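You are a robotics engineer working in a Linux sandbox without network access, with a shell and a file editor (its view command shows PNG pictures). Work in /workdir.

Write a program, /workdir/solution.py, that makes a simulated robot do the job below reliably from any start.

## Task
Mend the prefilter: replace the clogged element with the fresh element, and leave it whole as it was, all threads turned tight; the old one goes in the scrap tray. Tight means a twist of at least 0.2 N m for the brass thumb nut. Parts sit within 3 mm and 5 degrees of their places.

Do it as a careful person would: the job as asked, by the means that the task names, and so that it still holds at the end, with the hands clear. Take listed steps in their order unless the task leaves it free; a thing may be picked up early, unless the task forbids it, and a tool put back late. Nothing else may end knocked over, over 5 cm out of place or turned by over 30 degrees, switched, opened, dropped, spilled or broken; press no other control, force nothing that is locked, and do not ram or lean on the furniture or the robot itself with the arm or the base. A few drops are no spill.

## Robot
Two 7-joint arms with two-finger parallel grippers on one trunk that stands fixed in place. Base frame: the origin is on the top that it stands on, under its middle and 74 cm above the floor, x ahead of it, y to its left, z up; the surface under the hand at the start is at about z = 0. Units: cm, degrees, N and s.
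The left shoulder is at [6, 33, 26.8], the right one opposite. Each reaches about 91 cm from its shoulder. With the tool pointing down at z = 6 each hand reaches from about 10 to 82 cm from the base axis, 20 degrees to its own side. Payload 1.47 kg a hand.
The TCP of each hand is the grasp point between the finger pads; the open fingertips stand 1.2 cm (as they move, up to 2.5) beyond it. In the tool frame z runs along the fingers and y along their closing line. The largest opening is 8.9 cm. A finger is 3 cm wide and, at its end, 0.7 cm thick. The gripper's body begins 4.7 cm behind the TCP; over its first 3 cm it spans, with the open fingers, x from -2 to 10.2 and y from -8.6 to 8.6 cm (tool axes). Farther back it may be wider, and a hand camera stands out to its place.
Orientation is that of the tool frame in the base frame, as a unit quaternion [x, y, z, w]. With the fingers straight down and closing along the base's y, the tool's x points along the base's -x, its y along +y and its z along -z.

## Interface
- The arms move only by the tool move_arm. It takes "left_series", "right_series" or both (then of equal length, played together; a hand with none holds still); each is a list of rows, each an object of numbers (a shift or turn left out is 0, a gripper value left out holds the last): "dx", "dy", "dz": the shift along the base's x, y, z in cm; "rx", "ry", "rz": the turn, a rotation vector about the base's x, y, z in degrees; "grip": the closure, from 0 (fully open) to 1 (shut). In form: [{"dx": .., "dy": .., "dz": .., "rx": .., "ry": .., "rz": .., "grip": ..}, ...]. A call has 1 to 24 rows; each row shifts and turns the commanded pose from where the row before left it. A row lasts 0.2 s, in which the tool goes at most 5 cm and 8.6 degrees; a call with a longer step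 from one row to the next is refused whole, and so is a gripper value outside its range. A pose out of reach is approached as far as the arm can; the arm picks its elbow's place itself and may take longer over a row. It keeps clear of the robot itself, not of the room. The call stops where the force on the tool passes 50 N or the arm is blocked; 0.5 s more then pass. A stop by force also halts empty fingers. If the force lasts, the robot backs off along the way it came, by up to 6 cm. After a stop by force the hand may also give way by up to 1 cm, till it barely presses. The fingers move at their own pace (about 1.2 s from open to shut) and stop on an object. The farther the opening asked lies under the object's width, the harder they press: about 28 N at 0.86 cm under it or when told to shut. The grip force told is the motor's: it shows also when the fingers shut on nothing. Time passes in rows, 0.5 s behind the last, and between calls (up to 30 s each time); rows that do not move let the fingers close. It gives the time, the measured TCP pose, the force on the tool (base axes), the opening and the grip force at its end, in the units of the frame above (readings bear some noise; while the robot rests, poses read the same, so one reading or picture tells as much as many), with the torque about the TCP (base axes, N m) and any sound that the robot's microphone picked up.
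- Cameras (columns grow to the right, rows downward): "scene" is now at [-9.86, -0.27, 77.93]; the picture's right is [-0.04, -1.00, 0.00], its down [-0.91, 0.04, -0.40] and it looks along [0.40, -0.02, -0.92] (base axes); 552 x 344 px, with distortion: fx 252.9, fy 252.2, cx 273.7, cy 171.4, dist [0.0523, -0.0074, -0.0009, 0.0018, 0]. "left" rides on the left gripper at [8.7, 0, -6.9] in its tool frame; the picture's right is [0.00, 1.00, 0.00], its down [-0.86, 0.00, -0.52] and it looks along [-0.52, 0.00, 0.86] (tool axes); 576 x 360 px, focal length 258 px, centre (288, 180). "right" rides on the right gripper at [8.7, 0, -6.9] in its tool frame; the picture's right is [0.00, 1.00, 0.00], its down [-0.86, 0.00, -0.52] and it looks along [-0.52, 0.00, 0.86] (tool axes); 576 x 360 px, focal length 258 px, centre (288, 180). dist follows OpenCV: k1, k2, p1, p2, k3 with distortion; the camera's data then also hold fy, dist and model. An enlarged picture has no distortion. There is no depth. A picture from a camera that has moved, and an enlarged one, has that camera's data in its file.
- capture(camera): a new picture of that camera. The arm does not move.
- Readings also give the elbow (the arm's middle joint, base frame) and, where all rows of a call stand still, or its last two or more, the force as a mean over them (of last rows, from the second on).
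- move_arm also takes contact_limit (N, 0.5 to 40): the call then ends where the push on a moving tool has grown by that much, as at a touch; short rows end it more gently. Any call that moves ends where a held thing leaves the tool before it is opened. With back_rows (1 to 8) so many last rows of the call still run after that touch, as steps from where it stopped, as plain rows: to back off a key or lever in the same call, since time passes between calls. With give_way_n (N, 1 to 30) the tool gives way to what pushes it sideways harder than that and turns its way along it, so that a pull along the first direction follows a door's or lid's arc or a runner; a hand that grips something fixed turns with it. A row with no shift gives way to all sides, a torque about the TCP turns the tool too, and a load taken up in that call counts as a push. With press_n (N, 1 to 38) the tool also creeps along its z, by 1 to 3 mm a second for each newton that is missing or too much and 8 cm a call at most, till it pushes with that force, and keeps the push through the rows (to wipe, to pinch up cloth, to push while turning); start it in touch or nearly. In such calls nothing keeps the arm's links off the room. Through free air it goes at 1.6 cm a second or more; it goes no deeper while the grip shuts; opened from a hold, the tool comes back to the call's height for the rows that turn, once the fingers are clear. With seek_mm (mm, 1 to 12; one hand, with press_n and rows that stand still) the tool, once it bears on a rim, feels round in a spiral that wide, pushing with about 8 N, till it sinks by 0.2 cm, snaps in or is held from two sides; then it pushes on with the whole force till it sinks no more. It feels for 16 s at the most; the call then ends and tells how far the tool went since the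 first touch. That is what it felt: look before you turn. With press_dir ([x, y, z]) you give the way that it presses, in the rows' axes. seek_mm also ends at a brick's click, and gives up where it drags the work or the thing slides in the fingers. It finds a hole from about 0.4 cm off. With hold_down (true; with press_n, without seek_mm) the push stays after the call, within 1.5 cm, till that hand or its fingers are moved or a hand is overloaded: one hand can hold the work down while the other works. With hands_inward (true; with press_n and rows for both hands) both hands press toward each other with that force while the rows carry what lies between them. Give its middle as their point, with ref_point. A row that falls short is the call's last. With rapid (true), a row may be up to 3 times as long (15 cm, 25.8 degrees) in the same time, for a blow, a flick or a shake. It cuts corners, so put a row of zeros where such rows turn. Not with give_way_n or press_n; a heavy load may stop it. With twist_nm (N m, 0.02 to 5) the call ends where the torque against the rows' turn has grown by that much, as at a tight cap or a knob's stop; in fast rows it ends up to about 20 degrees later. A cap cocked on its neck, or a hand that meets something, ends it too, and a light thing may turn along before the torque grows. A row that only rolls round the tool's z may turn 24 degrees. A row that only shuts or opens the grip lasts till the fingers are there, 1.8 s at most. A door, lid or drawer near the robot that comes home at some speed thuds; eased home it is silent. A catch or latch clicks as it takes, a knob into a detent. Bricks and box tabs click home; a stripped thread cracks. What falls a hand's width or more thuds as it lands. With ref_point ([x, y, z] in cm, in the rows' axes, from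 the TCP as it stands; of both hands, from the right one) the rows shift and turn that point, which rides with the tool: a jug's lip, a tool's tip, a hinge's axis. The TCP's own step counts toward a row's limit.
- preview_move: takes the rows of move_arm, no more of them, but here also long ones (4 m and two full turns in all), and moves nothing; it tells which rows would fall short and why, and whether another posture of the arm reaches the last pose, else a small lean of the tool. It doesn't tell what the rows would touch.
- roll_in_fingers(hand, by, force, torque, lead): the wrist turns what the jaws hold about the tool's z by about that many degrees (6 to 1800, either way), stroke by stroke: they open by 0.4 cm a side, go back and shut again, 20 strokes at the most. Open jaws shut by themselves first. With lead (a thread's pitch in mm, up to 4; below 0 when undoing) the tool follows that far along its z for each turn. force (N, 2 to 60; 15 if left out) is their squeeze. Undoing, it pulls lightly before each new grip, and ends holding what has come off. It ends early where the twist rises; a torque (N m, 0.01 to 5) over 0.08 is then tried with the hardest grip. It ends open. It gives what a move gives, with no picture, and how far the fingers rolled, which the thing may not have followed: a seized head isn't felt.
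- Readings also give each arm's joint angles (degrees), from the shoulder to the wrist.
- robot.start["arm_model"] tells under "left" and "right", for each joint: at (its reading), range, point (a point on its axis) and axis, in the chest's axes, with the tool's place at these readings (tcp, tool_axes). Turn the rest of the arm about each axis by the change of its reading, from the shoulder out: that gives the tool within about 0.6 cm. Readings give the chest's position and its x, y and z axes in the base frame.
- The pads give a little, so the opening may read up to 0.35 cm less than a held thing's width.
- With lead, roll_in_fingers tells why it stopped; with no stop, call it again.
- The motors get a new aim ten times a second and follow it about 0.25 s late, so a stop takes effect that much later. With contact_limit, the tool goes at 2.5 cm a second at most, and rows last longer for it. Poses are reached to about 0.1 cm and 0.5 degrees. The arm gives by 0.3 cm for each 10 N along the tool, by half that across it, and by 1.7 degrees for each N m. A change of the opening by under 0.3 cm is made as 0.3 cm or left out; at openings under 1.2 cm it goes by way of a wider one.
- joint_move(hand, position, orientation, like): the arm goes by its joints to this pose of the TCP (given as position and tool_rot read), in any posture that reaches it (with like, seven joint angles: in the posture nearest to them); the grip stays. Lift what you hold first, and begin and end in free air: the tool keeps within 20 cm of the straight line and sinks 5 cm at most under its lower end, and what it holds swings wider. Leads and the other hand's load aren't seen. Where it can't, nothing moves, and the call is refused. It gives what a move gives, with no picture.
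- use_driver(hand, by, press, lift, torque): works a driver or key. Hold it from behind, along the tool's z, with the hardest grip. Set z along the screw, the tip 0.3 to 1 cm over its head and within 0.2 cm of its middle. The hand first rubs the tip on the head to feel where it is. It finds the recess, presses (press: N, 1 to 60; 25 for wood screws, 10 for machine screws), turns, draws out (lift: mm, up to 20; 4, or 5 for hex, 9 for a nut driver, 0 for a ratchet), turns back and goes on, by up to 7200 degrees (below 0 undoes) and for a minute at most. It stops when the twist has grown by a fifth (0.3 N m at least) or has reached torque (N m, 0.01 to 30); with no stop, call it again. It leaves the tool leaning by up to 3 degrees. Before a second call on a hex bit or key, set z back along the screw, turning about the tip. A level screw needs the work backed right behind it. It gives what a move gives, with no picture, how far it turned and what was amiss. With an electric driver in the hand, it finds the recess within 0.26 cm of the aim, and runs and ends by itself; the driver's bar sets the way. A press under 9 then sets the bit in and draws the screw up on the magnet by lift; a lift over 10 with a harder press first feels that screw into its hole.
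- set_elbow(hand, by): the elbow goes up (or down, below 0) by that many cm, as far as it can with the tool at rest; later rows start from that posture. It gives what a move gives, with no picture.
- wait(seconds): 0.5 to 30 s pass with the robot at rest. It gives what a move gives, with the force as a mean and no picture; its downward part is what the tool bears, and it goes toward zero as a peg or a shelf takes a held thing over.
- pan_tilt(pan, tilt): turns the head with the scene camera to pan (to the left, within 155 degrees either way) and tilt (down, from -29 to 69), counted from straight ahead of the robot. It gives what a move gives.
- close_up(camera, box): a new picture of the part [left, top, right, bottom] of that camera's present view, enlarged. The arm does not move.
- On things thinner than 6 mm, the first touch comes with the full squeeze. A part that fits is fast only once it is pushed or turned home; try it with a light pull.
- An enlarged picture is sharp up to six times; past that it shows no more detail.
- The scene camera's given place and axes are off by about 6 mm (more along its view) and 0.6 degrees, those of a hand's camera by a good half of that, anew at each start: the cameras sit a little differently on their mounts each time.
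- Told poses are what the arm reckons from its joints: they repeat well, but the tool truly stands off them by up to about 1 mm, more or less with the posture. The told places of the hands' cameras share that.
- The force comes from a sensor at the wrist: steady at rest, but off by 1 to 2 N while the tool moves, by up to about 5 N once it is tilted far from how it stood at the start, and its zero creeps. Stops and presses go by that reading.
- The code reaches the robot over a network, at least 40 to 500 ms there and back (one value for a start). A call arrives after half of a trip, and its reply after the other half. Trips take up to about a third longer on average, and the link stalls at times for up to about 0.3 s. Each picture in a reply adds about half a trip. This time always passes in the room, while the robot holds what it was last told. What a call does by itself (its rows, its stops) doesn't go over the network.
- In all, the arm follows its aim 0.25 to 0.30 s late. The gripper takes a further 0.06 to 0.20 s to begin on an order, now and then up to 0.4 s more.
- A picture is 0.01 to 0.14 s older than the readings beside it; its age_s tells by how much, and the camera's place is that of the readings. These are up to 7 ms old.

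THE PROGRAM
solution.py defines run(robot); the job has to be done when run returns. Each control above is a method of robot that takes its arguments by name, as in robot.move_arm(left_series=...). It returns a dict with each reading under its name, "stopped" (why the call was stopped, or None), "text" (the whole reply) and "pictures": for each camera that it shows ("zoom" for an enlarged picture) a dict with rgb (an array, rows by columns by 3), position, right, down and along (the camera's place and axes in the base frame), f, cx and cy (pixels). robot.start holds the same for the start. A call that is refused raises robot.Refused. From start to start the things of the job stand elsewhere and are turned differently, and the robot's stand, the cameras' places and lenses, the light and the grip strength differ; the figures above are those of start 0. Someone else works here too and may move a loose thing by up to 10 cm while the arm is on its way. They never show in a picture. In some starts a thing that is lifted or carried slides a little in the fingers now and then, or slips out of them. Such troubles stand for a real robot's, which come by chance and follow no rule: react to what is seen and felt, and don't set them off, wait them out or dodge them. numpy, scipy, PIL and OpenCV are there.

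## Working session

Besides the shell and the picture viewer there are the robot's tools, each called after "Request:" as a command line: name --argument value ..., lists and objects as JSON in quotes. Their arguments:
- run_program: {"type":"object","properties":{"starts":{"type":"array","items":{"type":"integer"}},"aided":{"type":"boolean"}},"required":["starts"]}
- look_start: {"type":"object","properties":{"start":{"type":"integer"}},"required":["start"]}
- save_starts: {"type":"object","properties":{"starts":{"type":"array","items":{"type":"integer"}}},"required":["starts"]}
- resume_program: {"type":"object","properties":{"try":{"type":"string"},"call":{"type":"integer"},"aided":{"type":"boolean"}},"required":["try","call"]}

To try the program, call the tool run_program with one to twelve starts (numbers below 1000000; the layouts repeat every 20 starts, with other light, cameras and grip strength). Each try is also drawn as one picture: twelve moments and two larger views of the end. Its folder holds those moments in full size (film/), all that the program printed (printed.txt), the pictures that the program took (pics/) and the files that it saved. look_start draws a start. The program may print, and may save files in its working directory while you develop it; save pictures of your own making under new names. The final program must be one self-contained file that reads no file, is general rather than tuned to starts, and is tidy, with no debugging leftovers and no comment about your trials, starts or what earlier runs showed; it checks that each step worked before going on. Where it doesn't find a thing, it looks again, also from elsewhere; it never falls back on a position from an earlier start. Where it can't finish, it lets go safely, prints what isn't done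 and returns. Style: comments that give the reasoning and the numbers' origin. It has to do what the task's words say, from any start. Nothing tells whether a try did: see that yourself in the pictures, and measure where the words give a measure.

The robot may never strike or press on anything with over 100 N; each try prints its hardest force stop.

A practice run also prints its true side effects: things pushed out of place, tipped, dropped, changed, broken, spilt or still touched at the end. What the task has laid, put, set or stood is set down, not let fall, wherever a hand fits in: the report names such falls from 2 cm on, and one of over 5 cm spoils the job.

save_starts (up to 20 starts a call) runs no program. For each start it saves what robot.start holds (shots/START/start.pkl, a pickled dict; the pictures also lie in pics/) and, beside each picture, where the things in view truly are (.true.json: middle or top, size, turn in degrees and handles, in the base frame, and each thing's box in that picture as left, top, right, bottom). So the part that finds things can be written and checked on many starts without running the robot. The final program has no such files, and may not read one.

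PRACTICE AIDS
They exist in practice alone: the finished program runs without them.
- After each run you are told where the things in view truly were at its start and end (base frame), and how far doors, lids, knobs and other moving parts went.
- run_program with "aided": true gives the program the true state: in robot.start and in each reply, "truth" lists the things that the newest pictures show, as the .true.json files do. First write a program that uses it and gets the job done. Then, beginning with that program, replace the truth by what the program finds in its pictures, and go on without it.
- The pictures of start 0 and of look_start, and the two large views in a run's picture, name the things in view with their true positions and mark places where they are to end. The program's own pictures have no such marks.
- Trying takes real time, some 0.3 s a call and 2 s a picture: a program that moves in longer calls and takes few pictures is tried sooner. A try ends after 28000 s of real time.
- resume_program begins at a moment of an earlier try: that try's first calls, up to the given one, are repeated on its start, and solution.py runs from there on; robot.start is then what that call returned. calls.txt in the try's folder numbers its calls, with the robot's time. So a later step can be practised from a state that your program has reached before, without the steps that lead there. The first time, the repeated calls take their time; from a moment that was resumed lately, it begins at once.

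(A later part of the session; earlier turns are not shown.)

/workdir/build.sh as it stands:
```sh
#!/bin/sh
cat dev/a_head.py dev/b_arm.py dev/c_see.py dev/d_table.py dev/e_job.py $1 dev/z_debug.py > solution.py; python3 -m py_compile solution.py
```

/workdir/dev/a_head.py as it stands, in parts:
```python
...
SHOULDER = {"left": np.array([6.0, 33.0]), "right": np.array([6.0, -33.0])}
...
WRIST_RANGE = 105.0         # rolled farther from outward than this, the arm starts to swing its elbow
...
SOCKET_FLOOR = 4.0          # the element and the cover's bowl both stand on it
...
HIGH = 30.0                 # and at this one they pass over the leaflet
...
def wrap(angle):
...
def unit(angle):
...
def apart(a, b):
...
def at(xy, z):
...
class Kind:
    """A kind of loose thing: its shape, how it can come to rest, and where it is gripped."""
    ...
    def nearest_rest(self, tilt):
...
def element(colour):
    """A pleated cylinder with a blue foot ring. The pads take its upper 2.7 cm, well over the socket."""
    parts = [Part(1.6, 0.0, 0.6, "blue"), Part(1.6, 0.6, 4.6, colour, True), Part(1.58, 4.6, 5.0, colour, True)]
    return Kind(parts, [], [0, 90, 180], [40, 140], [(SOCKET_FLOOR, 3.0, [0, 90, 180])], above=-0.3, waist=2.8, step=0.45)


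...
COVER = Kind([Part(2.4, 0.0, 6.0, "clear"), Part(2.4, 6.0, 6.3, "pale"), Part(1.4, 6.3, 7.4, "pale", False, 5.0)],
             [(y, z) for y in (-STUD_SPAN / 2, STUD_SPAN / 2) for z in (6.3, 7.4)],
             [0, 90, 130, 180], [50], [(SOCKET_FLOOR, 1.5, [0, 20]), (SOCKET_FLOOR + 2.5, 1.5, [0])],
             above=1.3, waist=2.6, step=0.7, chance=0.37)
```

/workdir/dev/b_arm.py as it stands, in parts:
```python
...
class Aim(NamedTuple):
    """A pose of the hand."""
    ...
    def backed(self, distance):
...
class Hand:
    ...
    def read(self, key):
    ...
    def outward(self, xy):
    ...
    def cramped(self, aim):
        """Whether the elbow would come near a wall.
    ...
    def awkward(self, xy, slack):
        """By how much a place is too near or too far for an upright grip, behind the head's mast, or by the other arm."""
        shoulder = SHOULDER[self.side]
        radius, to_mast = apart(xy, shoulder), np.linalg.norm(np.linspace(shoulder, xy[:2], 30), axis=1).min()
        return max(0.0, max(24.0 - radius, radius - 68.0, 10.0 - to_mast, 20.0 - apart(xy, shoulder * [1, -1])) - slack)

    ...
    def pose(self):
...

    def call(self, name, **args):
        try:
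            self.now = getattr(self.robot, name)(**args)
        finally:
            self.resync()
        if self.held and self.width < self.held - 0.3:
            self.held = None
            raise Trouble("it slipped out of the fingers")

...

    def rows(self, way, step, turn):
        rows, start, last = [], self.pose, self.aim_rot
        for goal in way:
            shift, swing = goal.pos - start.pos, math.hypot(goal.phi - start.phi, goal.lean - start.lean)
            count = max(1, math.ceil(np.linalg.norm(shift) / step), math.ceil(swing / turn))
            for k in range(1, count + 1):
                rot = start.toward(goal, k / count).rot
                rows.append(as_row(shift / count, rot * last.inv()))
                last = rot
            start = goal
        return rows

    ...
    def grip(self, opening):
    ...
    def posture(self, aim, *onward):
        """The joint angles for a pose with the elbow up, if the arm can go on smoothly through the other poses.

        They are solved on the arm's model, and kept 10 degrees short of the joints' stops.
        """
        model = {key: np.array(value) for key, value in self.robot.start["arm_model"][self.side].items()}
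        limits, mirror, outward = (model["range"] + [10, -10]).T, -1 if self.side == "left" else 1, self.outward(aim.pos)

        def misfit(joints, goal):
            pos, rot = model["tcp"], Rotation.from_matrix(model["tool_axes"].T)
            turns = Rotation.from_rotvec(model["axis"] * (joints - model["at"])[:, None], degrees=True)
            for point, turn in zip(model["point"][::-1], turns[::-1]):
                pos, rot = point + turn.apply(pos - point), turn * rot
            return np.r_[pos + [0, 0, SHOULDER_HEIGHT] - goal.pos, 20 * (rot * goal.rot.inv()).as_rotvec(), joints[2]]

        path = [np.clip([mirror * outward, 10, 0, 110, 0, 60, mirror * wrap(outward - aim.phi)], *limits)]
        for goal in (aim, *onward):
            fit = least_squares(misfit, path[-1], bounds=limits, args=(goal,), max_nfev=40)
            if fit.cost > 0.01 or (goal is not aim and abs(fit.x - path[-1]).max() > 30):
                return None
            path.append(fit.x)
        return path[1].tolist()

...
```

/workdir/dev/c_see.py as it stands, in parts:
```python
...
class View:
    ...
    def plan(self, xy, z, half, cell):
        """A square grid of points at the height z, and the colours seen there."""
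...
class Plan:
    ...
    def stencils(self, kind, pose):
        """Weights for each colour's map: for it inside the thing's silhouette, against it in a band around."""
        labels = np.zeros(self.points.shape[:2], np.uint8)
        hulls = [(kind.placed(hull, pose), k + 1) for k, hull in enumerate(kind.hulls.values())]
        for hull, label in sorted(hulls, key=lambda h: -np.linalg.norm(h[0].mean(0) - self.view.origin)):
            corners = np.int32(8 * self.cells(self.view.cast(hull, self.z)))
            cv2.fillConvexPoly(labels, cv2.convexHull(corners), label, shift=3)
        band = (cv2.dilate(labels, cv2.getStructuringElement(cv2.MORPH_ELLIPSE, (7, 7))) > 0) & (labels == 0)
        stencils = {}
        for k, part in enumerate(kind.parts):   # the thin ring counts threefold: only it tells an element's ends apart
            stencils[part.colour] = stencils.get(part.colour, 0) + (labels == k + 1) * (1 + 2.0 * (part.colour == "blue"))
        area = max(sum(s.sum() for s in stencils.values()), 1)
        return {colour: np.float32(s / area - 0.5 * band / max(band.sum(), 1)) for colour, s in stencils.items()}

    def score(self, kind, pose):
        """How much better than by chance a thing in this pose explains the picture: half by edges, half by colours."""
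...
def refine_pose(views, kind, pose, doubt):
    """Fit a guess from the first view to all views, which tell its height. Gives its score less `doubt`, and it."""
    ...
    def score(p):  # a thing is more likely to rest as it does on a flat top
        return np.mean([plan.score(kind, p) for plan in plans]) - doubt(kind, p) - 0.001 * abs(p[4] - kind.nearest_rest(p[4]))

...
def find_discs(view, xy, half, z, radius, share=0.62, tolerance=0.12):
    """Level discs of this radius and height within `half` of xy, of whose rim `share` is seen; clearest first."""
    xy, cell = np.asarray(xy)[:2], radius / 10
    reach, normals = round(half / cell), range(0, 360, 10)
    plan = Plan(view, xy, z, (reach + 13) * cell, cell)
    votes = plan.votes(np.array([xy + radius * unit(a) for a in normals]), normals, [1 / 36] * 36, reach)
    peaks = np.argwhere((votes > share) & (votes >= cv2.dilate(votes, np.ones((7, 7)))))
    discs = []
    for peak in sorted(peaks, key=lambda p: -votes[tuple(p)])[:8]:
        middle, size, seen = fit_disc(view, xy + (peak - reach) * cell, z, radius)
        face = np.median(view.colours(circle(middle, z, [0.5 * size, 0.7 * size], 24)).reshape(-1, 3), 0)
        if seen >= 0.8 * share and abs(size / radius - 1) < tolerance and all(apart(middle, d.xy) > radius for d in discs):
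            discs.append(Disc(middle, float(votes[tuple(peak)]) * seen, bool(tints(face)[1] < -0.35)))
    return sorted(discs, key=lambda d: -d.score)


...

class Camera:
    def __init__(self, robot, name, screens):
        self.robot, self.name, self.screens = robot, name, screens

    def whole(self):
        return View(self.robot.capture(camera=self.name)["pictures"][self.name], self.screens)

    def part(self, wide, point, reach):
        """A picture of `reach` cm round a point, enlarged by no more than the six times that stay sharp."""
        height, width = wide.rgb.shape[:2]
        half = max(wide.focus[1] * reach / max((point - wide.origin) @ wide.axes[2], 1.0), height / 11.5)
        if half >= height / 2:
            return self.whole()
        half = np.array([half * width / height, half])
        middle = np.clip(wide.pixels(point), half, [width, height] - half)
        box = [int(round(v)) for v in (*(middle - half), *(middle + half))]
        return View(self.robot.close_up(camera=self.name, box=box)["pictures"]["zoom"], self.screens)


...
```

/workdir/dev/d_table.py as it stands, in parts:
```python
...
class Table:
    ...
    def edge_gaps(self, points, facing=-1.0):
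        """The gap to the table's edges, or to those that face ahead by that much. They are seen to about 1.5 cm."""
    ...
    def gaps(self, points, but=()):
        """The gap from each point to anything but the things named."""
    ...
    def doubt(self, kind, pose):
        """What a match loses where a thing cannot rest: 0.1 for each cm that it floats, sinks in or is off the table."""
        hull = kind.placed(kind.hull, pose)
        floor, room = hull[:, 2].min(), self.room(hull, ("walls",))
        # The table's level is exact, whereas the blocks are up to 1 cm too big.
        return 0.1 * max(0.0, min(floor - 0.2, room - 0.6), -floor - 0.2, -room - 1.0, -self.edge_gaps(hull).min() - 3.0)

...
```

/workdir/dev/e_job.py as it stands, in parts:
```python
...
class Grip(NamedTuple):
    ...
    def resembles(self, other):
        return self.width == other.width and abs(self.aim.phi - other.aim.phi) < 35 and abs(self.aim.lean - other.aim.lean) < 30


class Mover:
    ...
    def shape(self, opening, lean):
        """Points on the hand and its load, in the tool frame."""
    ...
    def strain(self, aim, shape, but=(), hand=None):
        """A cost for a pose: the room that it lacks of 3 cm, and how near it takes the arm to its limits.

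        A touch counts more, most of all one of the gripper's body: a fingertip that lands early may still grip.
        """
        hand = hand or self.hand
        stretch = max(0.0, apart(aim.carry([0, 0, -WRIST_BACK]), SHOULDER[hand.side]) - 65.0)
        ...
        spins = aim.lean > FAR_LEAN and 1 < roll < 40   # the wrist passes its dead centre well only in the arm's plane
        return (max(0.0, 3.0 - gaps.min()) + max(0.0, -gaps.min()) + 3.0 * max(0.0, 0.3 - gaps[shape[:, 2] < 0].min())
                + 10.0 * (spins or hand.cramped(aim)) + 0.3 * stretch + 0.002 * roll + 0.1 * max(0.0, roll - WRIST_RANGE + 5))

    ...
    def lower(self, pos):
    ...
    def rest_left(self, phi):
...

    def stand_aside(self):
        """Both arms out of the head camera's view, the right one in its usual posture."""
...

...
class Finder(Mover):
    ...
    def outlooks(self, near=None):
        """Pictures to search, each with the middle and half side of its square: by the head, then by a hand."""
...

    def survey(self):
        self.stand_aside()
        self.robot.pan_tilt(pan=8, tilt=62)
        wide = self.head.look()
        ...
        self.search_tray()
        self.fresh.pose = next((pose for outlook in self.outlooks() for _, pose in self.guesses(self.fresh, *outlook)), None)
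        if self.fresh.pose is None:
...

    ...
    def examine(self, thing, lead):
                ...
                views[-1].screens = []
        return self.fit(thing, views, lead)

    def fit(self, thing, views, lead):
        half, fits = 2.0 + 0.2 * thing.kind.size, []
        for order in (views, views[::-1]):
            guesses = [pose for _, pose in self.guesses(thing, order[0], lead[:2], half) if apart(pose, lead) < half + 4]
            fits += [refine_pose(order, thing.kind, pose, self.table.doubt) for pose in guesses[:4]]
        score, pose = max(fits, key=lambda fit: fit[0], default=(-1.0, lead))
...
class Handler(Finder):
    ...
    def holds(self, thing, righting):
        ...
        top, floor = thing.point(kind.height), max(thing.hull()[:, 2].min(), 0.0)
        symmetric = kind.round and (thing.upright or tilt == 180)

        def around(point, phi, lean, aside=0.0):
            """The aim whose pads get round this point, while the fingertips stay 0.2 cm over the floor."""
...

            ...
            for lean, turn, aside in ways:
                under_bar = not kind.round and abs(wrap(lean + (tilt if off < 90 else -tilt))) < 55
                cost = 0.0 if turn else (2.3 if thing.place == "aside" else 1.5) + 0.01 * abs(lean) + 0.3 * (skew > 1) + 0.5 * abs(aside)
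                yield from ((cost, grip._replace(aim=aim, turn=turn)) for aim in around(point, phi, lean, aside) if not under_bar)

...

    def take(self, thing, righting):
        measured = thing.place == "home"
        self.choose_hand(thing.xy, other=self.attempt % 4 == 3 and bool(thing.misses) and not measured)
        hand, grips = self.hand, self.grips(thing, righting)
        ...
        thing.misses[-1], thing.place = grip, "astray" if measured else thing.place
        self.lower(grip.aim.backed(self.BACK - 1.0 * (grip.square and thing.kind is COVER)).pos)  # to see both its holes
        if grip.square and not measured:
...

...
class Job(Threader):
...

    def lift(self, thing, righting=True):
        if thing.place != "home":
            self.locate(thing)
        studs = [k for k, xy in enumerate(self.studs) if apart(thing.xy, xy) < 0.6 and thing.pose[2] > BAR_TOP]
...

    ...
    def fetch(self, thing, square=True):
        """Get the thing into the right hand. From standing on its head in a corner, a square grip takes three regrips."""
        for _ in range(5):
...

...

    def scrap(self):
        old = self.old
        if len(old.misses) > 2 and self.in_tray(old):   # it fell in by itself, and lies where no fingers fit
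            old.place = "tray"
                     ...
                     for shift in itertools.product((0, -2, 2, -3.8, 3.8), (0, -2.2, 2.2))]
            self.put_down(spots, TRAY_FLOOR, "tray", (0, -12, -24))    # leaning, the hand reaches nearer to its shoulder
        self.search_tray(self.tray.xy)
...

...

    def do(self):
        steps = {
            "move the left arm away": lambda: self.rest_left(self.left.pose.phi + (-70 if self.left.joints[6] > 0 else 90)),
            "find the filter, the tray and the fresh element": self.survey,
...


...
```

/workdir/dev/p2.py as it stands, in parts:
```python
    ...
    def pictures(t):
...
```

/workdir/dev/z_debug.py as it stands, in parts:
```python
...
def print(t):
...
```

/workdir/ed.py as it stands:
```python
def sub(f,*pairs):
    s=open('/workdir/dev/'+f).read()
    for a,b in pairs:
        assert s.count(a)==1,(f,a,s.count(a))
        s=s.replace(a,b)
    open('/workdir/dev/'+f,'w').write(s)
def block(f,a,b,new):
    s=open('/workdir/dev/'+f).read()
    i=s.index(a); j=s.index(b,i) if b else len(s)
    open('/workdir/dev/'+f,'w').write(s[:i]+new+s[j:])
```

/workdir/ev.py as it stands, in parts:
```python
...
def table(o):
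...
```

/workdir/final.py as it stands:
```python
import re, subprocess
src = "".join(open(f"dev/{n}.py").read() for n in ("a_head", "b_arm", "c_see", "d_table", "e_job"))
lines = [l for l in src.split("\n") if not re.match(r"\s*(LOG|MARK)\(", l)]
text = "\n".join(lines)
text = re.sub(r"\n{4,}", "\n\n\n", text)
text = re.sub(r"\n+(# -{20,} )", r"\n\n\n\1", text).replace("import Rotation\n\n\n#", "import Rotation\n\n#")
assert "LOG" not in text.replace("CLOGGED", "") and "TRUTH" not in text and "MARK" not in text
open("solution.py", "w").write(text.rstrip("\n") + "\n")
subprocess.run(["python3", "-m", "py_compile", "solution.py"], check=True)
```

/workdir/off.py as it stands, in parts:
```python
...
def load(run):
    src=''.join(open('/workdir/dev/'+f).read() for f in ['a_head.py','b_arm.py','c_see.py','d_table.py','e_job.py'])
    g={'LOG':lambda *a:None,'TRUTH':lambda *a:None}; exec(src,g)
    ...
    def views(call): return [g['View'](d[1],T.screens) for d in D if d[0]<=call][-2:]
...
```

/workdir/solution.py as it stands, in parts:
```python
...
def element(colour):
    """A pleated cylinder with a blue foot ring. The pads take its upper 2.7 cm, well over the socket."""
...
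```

```bash
cd /workdir && cp -r dev old/dev_v4 && cat > e2.py <<'EOF'
from ed import *
sub('a_head.py',
 ('''    return Kind(parts, [], [0, 90, 180], [40, 140], [(SOCKET_FLOOR, 3.0, [0, 90, 180])], above=-0.3, waist=2.8, step=0.45)''',
  '''    return Kind(parts, [], [0, 90, 180], [40, 140], [(SOCKET_FLOOR, 3.0, [0, 90, 180])],
                above=-0.3, waist=2.8, step=0.45)'''))
sub('b_arm.py',
 ('''"""By how much a place is too near or too far for an upright grip, behind the head's mast, or by the other arm."""''',
  '''"""By how much a place is too near or far for an upright grip, behind the mast, or by the other arm."""'''),
 ('''        shoulder = SHOULDER[self.side]
        return Aim(at(shoulder + np.clip(apart(aim.pos, shoulder), 34.0, 60.0) * unit(self.outward(aim.pos)), HIGH), aim.phi)''',
  '''        shoulder = SHOULDER[self.side]
        radius = np.clip(apart(aim.pos, shoulder), 34.0, 60.0)
        return Aim(at(shoulder + radius * unit(self.outward(aim.pos)), HIGH), aim.phi)'''),
 ('''        limits, mirror, outward = (model["range"] + [10, -10]).T, -1 if self.side == "left" else 1, self.outward(aim.pos)''',
  '''        limits, outward = (model["range"] + [10, -10]).T, self.outward(aim.pos)
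        mirror = -1 if self.side == "left" else 1'''))
sub('c_see.py',
 ('''            stencils[part.colour] = stencils.get(part.colour, 0) + (labels == k + 1) * (1 + 2.0 * (part.colour == "blue"))''',
  '''            weight = 3.0 if part.colour == "blue" else 1.0
            stencils[part.colour] = stencils.get(part.colour, 0) + (labels == k + 1) * weight'''),
 ('''        return np.mean([plan.score(kind, p) for plan in plans]) - doubt(kind, p) - 0.001 * abs(p[4] - kind.nearest_rest(p[4]))''',
  '''        askew = abs(p[4] - kind.nearest_rest(p[4]))
        return np.mean([plan.score(kind, p) for plan in plans]) - doubt(kind, p) - 0.001 * askew'''),
 ('''        if seen >= 0.8 * share and abs(size / radius - 1) < tolerance and all(apart(middle, d.xy) > radius for d in discs):''',
  '''        new = all(apart(middle, disc.xy) > radius for disc in discs)
        if new and seen >= 0.8 * share and abs(size / radius - 1) < tolerance:'''))
sub('d_table.py',
 ('''"""What a match loses where a thing cannot rest: 0.1 for each cm that it floats, sinks in or is off the table."""''',
  '''"""What a match loses where a thing cannot rest: 0.1 a cm that it floats, sinks in or is off the table."""'''),
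 ('''        return 0.1 * max(0.0, min(floor - 0.2, room - 0.6), -floor - 0.2, -room - 1.0, -self.edge_gaps(hull).min() - 3.0)''',
  '''        floats, sinks = min(floor - 0.2, room - 0.6), max(-floor - 0.2, -room - 1.0)
        return 0.1 * max(0.0, floats, sinks, -self.edge_gaps(hull).min() - 3.0)'''))
sub('e_job.py',
 ('''        return self.width == other.width and abs(self.aim.phi - other.aim.phi) < 35 and abs(self.aim.lean - other.aim.lean) < 30''',
  '''        roll, lean = abs(self.aim.phi - other.aim.phi), abs(self.aim.lean - other.aim.lean)
        return self.width == other.width and roll < 35 and lean < 30'''),
 ('''        return (max(0.0, 3.0 - gaps.min()) + max(0.0, -gaps.min()) + 3.0 * max(0.0, 0.3 - gaps[shape[:, 2] < 0].min())
                + 10.0 * (spins or hand.cramped(aim)) + 0.3 * stretch + 0.002 * roll + 0.1 * max(0.0, roll - WRIST_RANGE + 5))''',
  '''        room = max(0.0, 3.0 - gaps.min()) + max(0.0, -gaps.min()) + 3.0 * max(0.0, 0.3 - gaps[shape[:, 2] < 0].min())
        wrist = 0.002 * roll + 0.1 * max(0.0, roll - WRIST_RANGE + 5)
        return room + wrist + 10.0 * (spins or hand.cramped(aim)) + 0.3 * stretch'''),
 ('''        self.fresh.pose = next((pose for outlook in self.outlooks() for _, pose in self.guesses(self.fresh, *outlook)), None)''',
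  '''        poses = (pose for outlook in self.outlooks() for _, pose in self.guesses(self.fresh, *outlook))
        self.fresh.pose = next(poses, None)'''),
 ('''        return self.fit(thing, views, lead)

    def fit(self, thing, views, lead):
        half, fits = 2.0 + 0.2 * thing.kind.size, []
        for order in (views, views[::-1]):
            guesses = [pose for _, pose in self.guesses(thing, order[0], lead[:2], half) if apart(pose, lead) < half + 4]
            fits += [refine_pose(order, thing.kind, pose, self.table.doubt) for pose in guesses[:4]]''',
  '''        return self.fit(thing, views, lead, half)

    def fit(self, thing, views, lead, half):
        """The best score and pose within `half` of a lead: each view's guesses are fitted to both views."""
        fits = []
        for order in (views, views[::-1]):
            guesses = self.guesses(thing, order[0], lead[:2], half)
            near = [pose for _, pose in guesses if apart(pose, lead) < half + 4]
            fits += [refine_pose(order, thing.kind, pose, self.table.doubt) for pose in near[:4]]'''),
 ('''                under_bar = not kind.round and abs(wrap(lean + (tilt if off < 90 else -tilt))) < 55
                cost = 0.0 if turn else (2.3 if thing.place == "aside" else 1.5) + 0.01 * abs(lean) + 0.3 * (skew > 1) + 0.5 * abs(aside)
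                yield from ((cost, grip._replace(aim=aim, turn=turn)) for aim in around(point, phi, lean, aside) if not under_bar)''',
  '''                if not kind.round and abs(wrap(lean + (tilt if off < 90 else -tilt))) < 55:     # the bar is in the way
                    continue
                cost = 0.0 if turn else carrying + 0.01 * abs(lean) + 0.3 * (skew > 1) + 0.5 * abs(aside)
                yield from ((cost, grip._replace(aim=aim, turn=turn)) for aim in around(point, phi, lean, aside))'''),
 ('''        symmetric = kind.round and (thing.upright or tilt == 180)
''', '''        symmetric = kind.round and (thing.upright or tilt == 180)
        carrying = 2.3 if thing.place == "aside" else 1.5   # what was put aside lies in the open already
'''),
 ('''        self.lower(grip.aim.backed(self.BACK - 1.0 * (grip.square and thing.kind is COVER)).pos)  # to see both its holes''',
  '''        nearer = 1.0 * (grip.square and thing.kind is COVER)    # from there the camera sees both its holes
        self.lower(grip.aim.backed(self.BACK - nearer).pos)'''),
 ('''"""Get the thing into the right hand. From standing on its head in a corner, a square grip takes three regrips."""''',
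  '''"""Get the thing into the right hand. If it stands on its head in a corner, that takes three regrips."""'''),
 ('''(0, -12, -24))    # leaning, the hand reaches nearer to its shoulder''', '''(0, -12, -24))    # a leaning hand reaches nearer its shoulder'''),
 ('''            "move the left arm away": lambda: self.rest_left(self.left.pose.phi + (-70 if self.left.joints[6] > 0 else 90)),''',
  '''            "move the left arm away": self.unwind_left,'''),
 ('''    def stand_aside(self):''', '''    def unwind_left(self):
        """Rest the left arm from its first pose, rolling its wrist away from the nearer stop."""
        self.rest_left(self.left.pose.phi + (-70 if self.left.joints[6] > 0 else 90))

    def stand_aside(self):'''))
EOF
python3 e2.py && python3 final.py && awk 'length>120 {print FNR": "length": "$0}' solution.py
cat > unused.py <<'EOF'
import ast,re,collections
s=open('/workdir/solution.py').read(); t=ast.parse(s)
defs=[]
for n in ast.walk(t):
    if isinstance(n,(ast.FunctionDef,ast.ClassDef)): defs.append(n.name)
    if isinstance(n,ast.Name) and isinstance(n.ctx,ast.Store): defs.append(n.id)
    if isinstance(n,ast.Attribute) and isinstance(n.ctx,ast.Store): defs.append(n.attr)
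    if isinstance(n,ast.alias): defs.append(n.asname or n.name)
loads=collections.Counter([n.id for n in ast.walk(t) if isinstance(n,ast.Name) and isinstance(n.ctx,ast.Load)]+[n.attr for n in ast.walk(t) if isinstance(n,ast.Attribute) and isinstance(n.ctx,ast.Load)])
print("never read:",sorted({d for d in defs if not loads[d]}))
for f in ast.walk(t):
    if isinstance(f,ast.FunctionDef):
        st={n.id for n in ast.walk(f) if isinstance(n,ast.Name) and isinstance(n.ctx,ast.Store)}|{a.arg for a in f.args.args}
        ld={n.id for n in ast.walk(f) if isinstance(n,ast.Name) and isinstance(n.ctx,ast.Load)}
        u=st-ld-{'_','self'}
        if u: print(f.name,u)
print("no docstring:",[f.name for f in ast.walk(t) if isinstance(f,(ast.FunctionDef,ast.ClassDef)) and not ast.get_docstring(f) and f.name!='__init__' and f.end_lineno-f.lineno>5])
EOF
python3 unused.py; sed -i 's/F.fit(thing,views(call),lead)/F.fit(thing,views(call),lead,half)/' off.py
```

```text
never read: ['_', 'run']
no docstring: ['Camera', 'call', 'rows', 'pixels', 'shows', 'blocks', 'survey', 'take', 'lift', 'scrap', 'fit_element', 'do']
```

```bash
cd /workdir && cat > e2.py <<'EOF'
from ed import *
sub('b_arm.py',
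 ('''    def call(self, name, **args):
''','''    def call(self, name, **args):
        """Use a control that moves this arm; fingers that have closed up tell that the load is gone."""
'''),
 ('''    def rows(self, way, step, turn):
''','''    def rows(self, way, step, turn):
        """Rows through the poses of a way, each of at most `step` cm and `turn` degrees."""
'''))
sub('c_see.py',
 ('''class Camera:
''','''class Camera:
    """One of the robot's cameras, for whole and for enlarged pictures."""

'''))
sub('e_job.py',
 ('''    def survey(self):
''','''    def survey(self):
        """Chart the table and find the filter by its two nuts, then the tray and the fresh element."""
'''),
 ('''    def take(self, thing, righting):
''','''    def take(self, thing, righting):
        """Grip the thing and lift it clear; with `righting`, best in a way that lets a fallen one be stood up."""
'''),
 ('''    def lift(self, thing, righting=True):
''','''    def lift(self, thing, righting=True):
        """Pick the thing up from where it is now: anyone may have moved what is not on the filter."""
'''),
 ('''    def scrap(self):
''','''    def scrap(self):
        """Set the clogged element down in the tray, unless it is there already, and see that it is inside."""
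'''),
 ('''    def do(self):
''','''    def do(self):
        """Take the steps in their order, up to one that cannot be done; then let go and clear the table."""
'''))
EOF
python3 e2.py && python3 final.py && awk 'length>120 {print FNR": "length": "$0}' solution.py; cp solution.py old/final_v1.py; wc -l solution.py
```

```text
1729 solution.py
```

Request:
run_program --starts '[100,101,102,103,104,105,106,107,108,109]'

```text
start 100: the program ran to its end; ended at 1034 s after 611 calls; force stops 1, the hardest at 50 N; side effects: none; picture: runs/038_start100/film.png
truly, at the start (base frame, cm): fresh element middle [31.3, 3.0, 2.5], turned 113.0 degrees; filter cover middle [26.5, 10.2, 7.7], turned -135.0 degrees; brass thumb nut middle [29.9, 13.6, 12.3], turned -135.0 degrees; brass thumb nut middle [23.1, 6.9, 12.3], turned -135.0 degrees; clogged element middle [26.5, 10.2, 6.5], turned -135.0 degrees; scrap top [17.3, -11.7, 0.4], turned -135.0 degrees; leaflet middle [65.2, 19.3, 13.3], turned -156.0 degrees; scrap tray middle [17.3, -11.7, 1.1], turned -135.0 degrees
truly, at the end (base frame, cm): fresh element middle [26.5, 10.2, 6.5], turned -141.0 degrees; filter cover middle [26.5, 10.2, 7.7], turned -135.0 degrees; brass thumb nut middle [29.9, 13.6, 12.3], turned -73.0 degrees; brass thumb nut middle [23.1, 6.9, 12.3], turned -51.0 degrees; clogged element middle [17.4, -11.5, 2.9], turned -54.0 degrees; scrap top [17.3, -11.6, 0.4], turned -135.0 degrees; scrap tray middle [17.3, -11.6, 1.1], turned -135.0 degrees
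Setback: the first nut is caught
The filter is mended.

start 101: the program ran to its end; ended at 889 s after 482 calls; force stops 0; side effects: none; picture: runs/038_start101/film.png
truly, at the start (base frame, cm): fresh element middle [19.2, 19.4, 2.5], turned 123.0 degrees; filter cover middle [26.5, 10.2, 7.7], turned -135.0 degrees; brass thumb nut middle [29.9, 13.6, 12.3], turned -135.0 degrees; brass thumb nut middle [23.1, 6.9, 12.3], turned -135.0 degrees; clogged element middle [26.5, 10.2, 6.5], turned -135.0 degrees; scrap top [17.3, -11.7, 0.4], turned -135.0 degrees; leaflet middle [66.2, 17.5, 13.3], turned -120.0 degrees
truly, at the end (base frame, cm): fresh element middle [26.5, 10.2, 6.5], turned 95.0 degrees; filter cover middle [26.5, 10.3, 7.7], turned -135.0 degrees; brass thumb nut middle [29.9, 13.6, 12.3], turned -49.0 degrees; brass thumb nut middle [23.1, 6.9, 12.3], turned -58.0 degrees; clogged element middle [17.4, -11.6, 2.9], turned -55.0 degrees; scrap top [17.3, -11.6, 0.4], turned -135.0 degrees; scrap tray middle [17.3, -11.6, 1.1], turned -135.0 degrees
The filter is mended.

start 102: the program ran to its end; ended at 1046 s after 569 calls; force stops 0; side effects: none; picture: runs/038_start102/film.png
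truly, at the start (base frame, cm): fresh element middle [17.3, 5.1, 2.5], turned 15.0 degrees; filter cover middle [26.5, 10.2, 7.7], turned -135.0 degrees; brass thumb nut middle [29.9, 13.6, 12.3], turned -135.0 degrees; brass thumb nut middle [23.1, 6.9, 12.3], turned -135.0 degrees; clogged element middle [26.5, 10.2, 6.5], turned -135.0 degrees; scrap top [17.3, -11.7, 0.4], turned -135.0 degrees; leaflet middle [56.8, 7.0, 13.3], turned -145.0 degrees; scrap tray middle [17.3, -11.7, 1.1], turned -135.0 degrees
truly, at the end (base frame, cm): fresh element middle [26.5, 10.3, 6.5], turned -100.0 degrees; filter cover middle [26.6, 10.3, 7.7], turned -135.0 degrees; brass thumb nut middle [29.9, 13.6, 12.3], turned -90.0 degrees; brass thumb nut middle [23.1, 6.9, 12.3], turned -16.0 degrees; clogged element middle [17.6, -11.5, 2.9], turned -58.0 degrees; scrap top [17.3, -11.6, 0.4], turned -135.0 degrees; scrap tray middle [17.3, -11.6, 1.1], turned -135.0 degrees
Setback: the fingers missed the first nut
The filter is mended.

start 103: the program ran to its end; ended at 1184 s after 699 calls; force stops 0; side effects: none; picture: runs/038_start103/film.png
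truly, at the start (base frame, cm): fresh element middle [32.2, 0.4, 2.5], turned -172.0 degrees; filter cover middle [26.5, 10.2, 7.7], turned -135.0 degrees; brass thumb nut middle [29.9, 13.6, 12.3], turned -135.0 degrees; brass thumb nut middle [23.1, 6.9, 12.3], turned -135.0 degrees; clogged element middle [26.5, 10.2, 6.5], turned -135.0 degrees; scrap top [17.3, -11.7, 0.4], turned -135.0 degrees; leaflet middle [55.4, 2.8, 13.3], turned -135.0 degrees; scrap tray middle [17.3, -11.7, 1.1], turned -135.0 degrees
truly, at the end (base frame, cm): fresh element middle [26.6, 10.2, 6.5], turned 131.0 degrees; filter cover middle [26.5, 10.3, 7.7], turned -135.0 degrees; brass thumb nut middle [29.9, 13.6, 12.3], turned -70.0 degrees; brass thumb nut middle [23.1, 6.9, 12.3], turned -66.0 degrees; clogged element middle [17.3, -11.5, 2.9], turned -58.0 degrees; scrap top [17.3, -11.7, 0.4], turned -135.0 degrees; scrap tray middle [17.3, -11.7, 1.1], turned -135.0 degrees
Setback: the fingers missed the cover
The filter is mended.

start 104: the program ran to its end; ended at 907 s after 507 calls; force stops 0; side effects: none; picture: runs/038_start104/film.png
truly, at the start (base frame, cm): fresh element middle [17.1, 0.8, 2.5], turned 151.0 degrees; filter cover middle [26.5, 10.2, 7.7], turned -135.0 degrees; brass thumb nut middle [29.9, 13.6, 12.3], turned -135.0 degrees; brass thumb nut middle [23.1, 6.9, 12.3], turned -135.0 degrees; clogged element middle [26.5, 10.2, 6.5], turned -135.0 degrees; scrap top [17.3, -11.7, 0.4], turned -135.0 degrees; scrap tray middle [17.3, -11.7, 1.1], turned -135.0 degrees; leaflet middle [61.3, 20.1, 13.3], turned -121.0 degrees
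truly, at the end (base frame, cm): fresh element middle [26.5, 10.2, 6.5], turned 128.0 degrees; filter cover middle [26.5, 10.3, 7.7], turned -135.0 degrees; brass thumb nut middle [29.9, 13.6, 12.3], turned -60.0 degrees; brass thumb nut middle [23.1, 6.9, 12.3], turned -44.0 degrees; clogged element middle [17.6, -11.4, 2.9], turned -59.0 degrees; scrap top [17.3, -11.6, 0.4], turned -135.0 degrees; scrap tray middle [17.3, -11.6, 1.1], turned -135.0 degrees
The filter is mended.

start 105: the program ran to its end; ended at 943 s after 478 calls; force stops 0; side effects: none; picture: runs/038_start105/film.png
truly, at the start (base frame, cm): fresh element middle [35.4, 1.6, 2.5], turned 132.0 degrees; filter cover middle [33.6, 17.3, 7.7], turned -135.0 degrees; brass thumb nut middle [37.0, 20.7, 12.3], turned -135.0 degrees; brass thumb nut middle [30.2, 13.9, 12.3], turned -135.0 degrees; clogged element middle [33.6, 17.3, 6.5], turned -135.0 degrees; scrap top [24.4, -4.6, 0.4], turned -135.0 degrees; leaflet middle [59.5, 5.9, 13.3], turned -134.0 degrees; scrap tray middle [24.4, -4.6, 1.1], turned -135.0 degrees
truly, at the end (base frame, cm): fresh element middle [33.6, 17.4, 6.5], turned 107.0 degrees; filter cover middle [33.7, 17.3, 7.7], turned -135.0 degrees; brass thumb nut middle [37.0, 20.7, 12.3], turned -113.0 degrees; brass thumb nut middle [30.2, 13.9, 12.3], turned -7.0 degrees; clogged element middle [24.7, -4.5, 2.9], turned -63.0 degrees; scrap top [24.4, -4.6, 0.4], turned -135.0 degrees; scrap tray middle [24.4, -4.6, 1.1], turned -135.0 degrees
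The filter is mended.

start 106: the program ran to its end; ended at 1062 s after 499 calls; force stops 0; side effects: none; picture: runs/038_start106/film.png
truly, at the start (base frame, cm): fresh element middle [33.3, 12.9, 2.5], turned -24.0 degrees; filter cover middle [23.0, 6.7, 7.7], turned -135.0 degrees; brass thumb nut middle [26.4, 10.1, 12.3], turned -135.0 degrees; brass thumb nut middle [19.6, 3.3, 12.3], turned -135.0 degrees; clogged element middle [23.0, 6.7, 6.5], turned -135.0 degrees; scrap top [13.4, -10.5, 0.4], turned -148.0 degrees; leaflet middle [60.8, 10.7, 13.3], turned -126.0 degrees; scrap tray middle [13.4, -10.5, 1.1], turned -148.0 degrees
truly, at the end (base frame, cm): fresh element middle [23.0, 6.7, 6.5], turned -10.0 degrees; filter cover middle [22.9, 6.7, 7.7], turned -135.0 degrees; brass thumb nut middle [26.4, 10.1, 12.3], turned -65.0 degrees; brass thumb nut middle [19.6, 3.3, 12.3], turned -36.0 degrees; clogged element middle [13.4, -10.3, 2.9], turned -93.0 degrees; scrap top [13.4, -10.5, 0.4], turned -148.0 degrees; scrap tray middle [13.4, -10.5, 1.1], turned -148.0 degrees
The filter is mended.

start 107: the program ran to its end; ended at 1291 s after 684 calls; force stops 0; side effects: none; picture: runs/038_start107/film.png
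truly, at the start (base frame, cm): fresh element middle [16.4, 9.5, 2.5], turned 180.0 degrees; filter cover middle [26.5, 10.2, 7.7], turned -135.0 degrees; brass thumb nut middle [29.9, 13.6, 12.3], turned -135.0 degrees; brass thumb nut middle [23.1, 6.9, 12.3], turned -135.0 degrees; clogged element middle [26.5, 10.2, 6.5], turned -135.0 degrees; scrap top [15.9, -4.9, 0.4], turned -132.0 degrees; leaflet middle [58.0, 6.0, 13.3], turned -138.0 degrees
truly, at the end (base frame, cm): fresh element middle [26.5, 10.3, 6.5], turned 69.0 degrees; filter cover middle [26.6, 10.3, 7.7], turned -135.0 degrees; brass thumb nut middle [29.9, 13.6, 12.3], turned -68.0 degrees; brass thumb nut middle [23.1, 6.9, 12.3], turned -47.0 degrees; clogged element middle [16.9, -5.9, 2.0], turned -140.0 degrees; scrap top [15.9, -4.9, 0.4], turned -132.0 degrees; scrap tray middle [15.9, -4.9, 1.1], turned -132.0 degrees
Setback: it slipped out of the fingers
Setback: it slipped out of the fingers
Setback: it slipped out of the fingers
Setback: it slipped out of the fingers
The filter is mended.

start 108: the program ran to its end; ended at 911 s after 559 calls; force stops 0; side effects: none; picture: runs/038_start108/film.png
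truly, at the start (base frame, cm): fresh element middle [31.4, -1.1, 2.5], turned -61.0 degrees; filter cover middle [30.1, 13.8, 7.7], turned -135.0 degrees; brass thumb nut middle [33.4, 17.2, 12.3], turned -135.0 degrees; brass thumb nut middle [26.7, 10.4, 12.3], turned -135.0 degrees; clogged element middle [30.1, 13.8, 6.5], turned -135.0 degrees; scrap top [20.9, -8.1, 0.4], turned -135.0 degrees; leaflet middle [60.7, 11.5, 13.3], turned -144.0 degrees; scrap tray middle [20.9, -8.1, 1.1], turned -135.0 degrees
truly, at the end (base frame, cm): fresh element middle [30.1, 13.8, 6.5], turned -80.0 degrees; filter cover middle [30.0, 13.8, 7.7], turned -135.0 degrees; brass thumb nut middle [33.4, 17.2, 12.3], turned -48.0 degrees; brass thumb nut middle [26.7, 10.4, 12.3], turned -71.0 degrees; clogged element middle [21.0, -8.0, 2.9], turned -61.0 degrees; scrap top [20.9, -8.1, 0.4], turned -135.0 degrees; scrap tray middle [20.9, -8.1, 1.1], turned -135.0 degrees
The filter is mended.

start 109: the program ran to its end; ended at 1892 s after 1135 calls; force stops 0; side effects: none; picture: runs/038_start109/film.png
truly, at the start (base frame, cm): fresh element middle [27.4, -4.0, 2.5], turned -52.0 degrees; filter cover middle [26.5, 10.2, 7.7], turned -135.0 degrees; brass thumb nut middle [29.9, 13.6, 12.3], turned -135.0 degrees; brass thumb nut middle [23.1, 6.9, 12.3], turned -135.0 degrees; clogged element middle [26.5, 10.2, 6.5], turned -135.0 degrees; scrap top [17.3, -11.7, 0.4], turned -135.0 degrees; leaflet middle [64.6, 17.2, 13.3], turned -125.0 degrees; scrap tray middle [17.3, -11.7, 1.1], turned -135.0 degrees
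truly, at the end (base frame, cm): fresh element middle [26.6, 10.2, 6.5], turned -46.0 degrees; filter cover middle [26.5, 10.3, 7.7], turned -136.0 degrees; brass thumb nut middle [29.9, 13.6, 12.3], turned 77.0 degrees; brass thumb nut middle [23.1, 6.9, 12.3], turned 103.0 degrees; clogged element middle [17.0, -11.1, 2.9], turned 100.0 degrees; scrap top [17.3, -11.7, 0.4], turned -135.0 degrees; scrap tray middle [17.3, -11.7, 1.1], turned -135.0 degrees
Setback: the place is out of reach
Setback: the place is out of reach
Setback: the place is out of reach
Setback: the place is out of reach
Setback: the place is out of reach
Setback: the place is out of reach
Setback: the place is out of reach
Setback: the place is out of reach
Setback: the place is out of reach
Setback: the place is out of reach
Setback: the elbow is too near the wall
Setback: a nut is not on its seat
Setback: a nut is not on its seat
Setback: a nut is not on its seat
Setback: a nut is not on its seat
Setback: a nut is not on its seat
Setback: a nut is not on its seat
The filter is mended.
```

View /workdir/runs/038_start109/film.png

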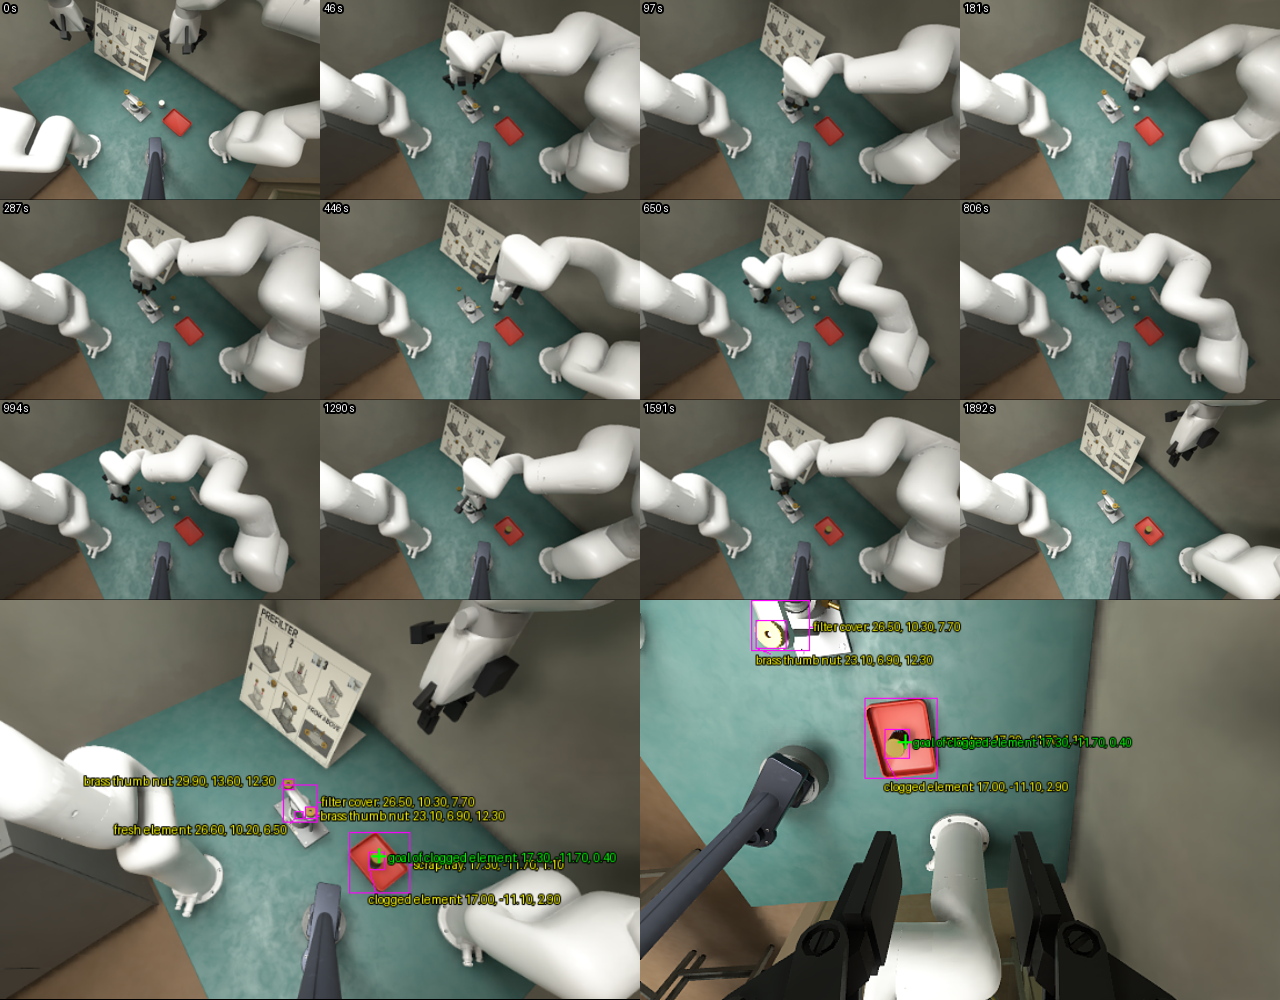

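```bash
cd /workdir && ls runs/038_start109 runs/038_start109/film && ls runs/038_start109/pics | wc -l && wc -l runs/038_start109/calls.txt && sed -n '1,5p' runs/038_start109/calls.txt | cut -c1-250
```

```text
runs/038_start109:
calls.txt
film
film.png
pics
printed.txt
solution.py

runs/038_start109/film:
00_0s.png
01_46s.png
02_97s.png
03_181s.png
04_287s.png
05_446s.png
06_650s.png
07_806s.png
08_994s.png
09_1290s.png
10_1591s.png
11_1892s.png
210
1135 runs/038_start109/calls.txt
1 3.2 s move_arm
2 6.8 s joint_move
3 8.8 s joint_move
4 8.9 s preview_move
5 9.8 s move_arm
```

```bash
cd /workdir && ./build.sh && cat sm.py | head -30
```

```text
"""sm.py run-prefix : compact story of each try"""
import sys,glob,re
for d in sorted(glob.glob(f'/workdir/runs/{sys.argv[1]}*')):
    out=[]; L=open(d+'/log.txt').read().split('\n')
    for l in L:
        m=re.match(r'\s*(\d+)\s+([\d.]+)\s+(.*)',l)
        if not m: continue
        c,t,r=m.groups()
        n=lambda s:[float(x) for x in re.findall(r'-?\d+\.?\d*',s)]
        if r.startswith('INJECT'): v=n(r); out.append(f'\n  {c} DROP({v[0]:.0f},{v[1]:.0f},{v[2]:.0f})')
        elif r.startswith('TROUBLE') and 'slipped' not in r: out.append(f'[{c} {r[8:60]}]')
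        elif r.startswith('examine'):
            a=re.match(r'examine (.*?) (left|right) (-?[\d.]+) \[(.*?)\] (.*)',r); p=n(a[4]); tr=n(a[5].split('((')[0]) if 'none' not in a[5][:12] else None
            e=((p[0]-tr[0])**2+(p[1]-tr[1])**2+(p[2]-tr[2])**2)**.5 if tr and len(tr)>4 else 99
            ok=e<.6 and abs(abs(p[4])-tr[4])<20
            out.append(f"ex{'L' if a[2]=='left' else ''}{float(a[3])*100:+.0f}"+(f"t{tr[4]:.0f}" if ok and tr[4]>3 else '' if ok else f"!({p[0]:.0f},{p[1]:.0f},{p[2]:.1f},t{p[4]:.0f}"+(f" e{e:.1f} t{tr[4]:.0f})" if e<3 else ")")))
        elif r.startswith('grip '):
            a=re.search(r'(True|False) (\S+)',r); out.append('G' if a[1]=='True' else 'g'+(a[2] if float(a[2]) else ''))
        elif r.startswith('put_down'):
            v=n(r); out.append(f"p{'L' if ' left ' in r else ''}"+(f"{v[3]:+.1f}" if abs(v[3])>.5 else ''))
        elif r.startswith('insert'): out.append('i')
        elif r.startswith('DONE'): out.append('|')
        elif 'Traceback' in r or 'Error' in r: out.append('EXC '+r[-300:])
        elif r.startswith('!') and 'thud' not in r and 'click' not in r and 'hardest press' not in r.split('|')[0]: out.append(f'<{c} {r[11:75]}>')
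    print('==',d[14:],L[-2][:11],open(d+'/printed.txt').read().strip().split('\n')[-1][:70]); t=' '.join(out).replace('| | ','||').replace('| |','||'); N=int(sys.argv[2]) if len(sys.argv)>2 else 1500; print(t if len(t)<N else t[:N*2//3]+' ...... '+t[-N//3:])
```

Request:
run_program --starts '[109,100]' --aided true

```text
start 109: the program ran to its end; ended at 1006 s after 577 calls; force stops 0; side effects: none; picture: runs/039_start109/film.png
truly, at the start (base frame, cm): fresh element middle [27.4, -4.0, 2.5], turned -52.0 degrees; filter cover middle [26.5, 10.2, 7.7], turned -135.0 degrees; brass thumb nut middle [29.9, 13.6, 12.3], turned -135.0 degrees; brass thumb nut middle [23.1, 6.9, 12.3], turned -135.0 degrees; clogged element middle [26.5, 10.2, 6.5], turned -135.0 degrees; scrap top [17.3, -11.7, 0.4], turned -135.0 degrees; leaflet middle [64.6, 17.2, 13.3], turned -125.0 degrees; scrap tray middle [17.3, -11.7, 1.1], turned -135.0 degrees
truly, at the end (base frame, cm): fresh element middle [26.6, 10.2, 6.5], turned -50.0 degrees; filter cover middle [26.5, 10.3, 7.7], turned -135.0 degrees; brass thumb nut middle [29.9, 13.6, 12.3], turned -57.0 degrees; brass thumb nut middle [23.1, 6.9, 12.3], turned -149.0 degrees; clogged element middle [17.6, -11.6, 2.9], turned -59.0 degrees; scrap top [17.3, -11.6, 0.4], turned -135.0 degrees; scrap tray middle [17.3, -11.6, 1.1], turned -135.0 degrees
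The filter is mended.

start 100: the program ran to its end; ended at 1131 s after 656 calls; force stops 0; side effects: none; picture: runs/039_start100/film.png
truly, at the start (base frame, cm): fresh element middle [31.3, 3.0, 2.5], turned 113.0 degrees; filter cover middle [26.5, 10.2, 7.7], turned -135.0 degrees; brass thumb nut middle [29.9, 13.6, 12.3], turned -135.0 degrees; brass thumb nut middle [23.1, 6.9, 12.3], turned -135.0 degrees; clogged element middle [26.5, 10.2, 6.5], turned -135.0 degrees; scrap top [17.3, -11.7, 0.4], turned -135.0 degrees; leaflet middle [65.2, 19.3, 13.3], turned -156.0 degrees; scrap tray middle [17.3, -11.7, 1.1], turned -135.0 degrees
truly, at the end (base frame, cm): fresh element middle [26.5, 10.3, 6.5], turned -142.0 degrees; filter cover middle [26.6, 10.3, 7.7], turned -135.0 degrees; brass thumb nut middle [29.9, 13.6, 12.3], turned -92.0 degrees; brass thumb nut middle [23.1, 6.9, 12.3], turned -59.0 degrees; clogged element middle [17.4, -11.4, 2.9], turned -56.0 degrees; scrap top [17.3, -11.7, 0.4], turned -135.0 degrees; scrap tray middle [17.3, -11.7, 1.1], turned -135.0 degrees
The filter is mended.
```

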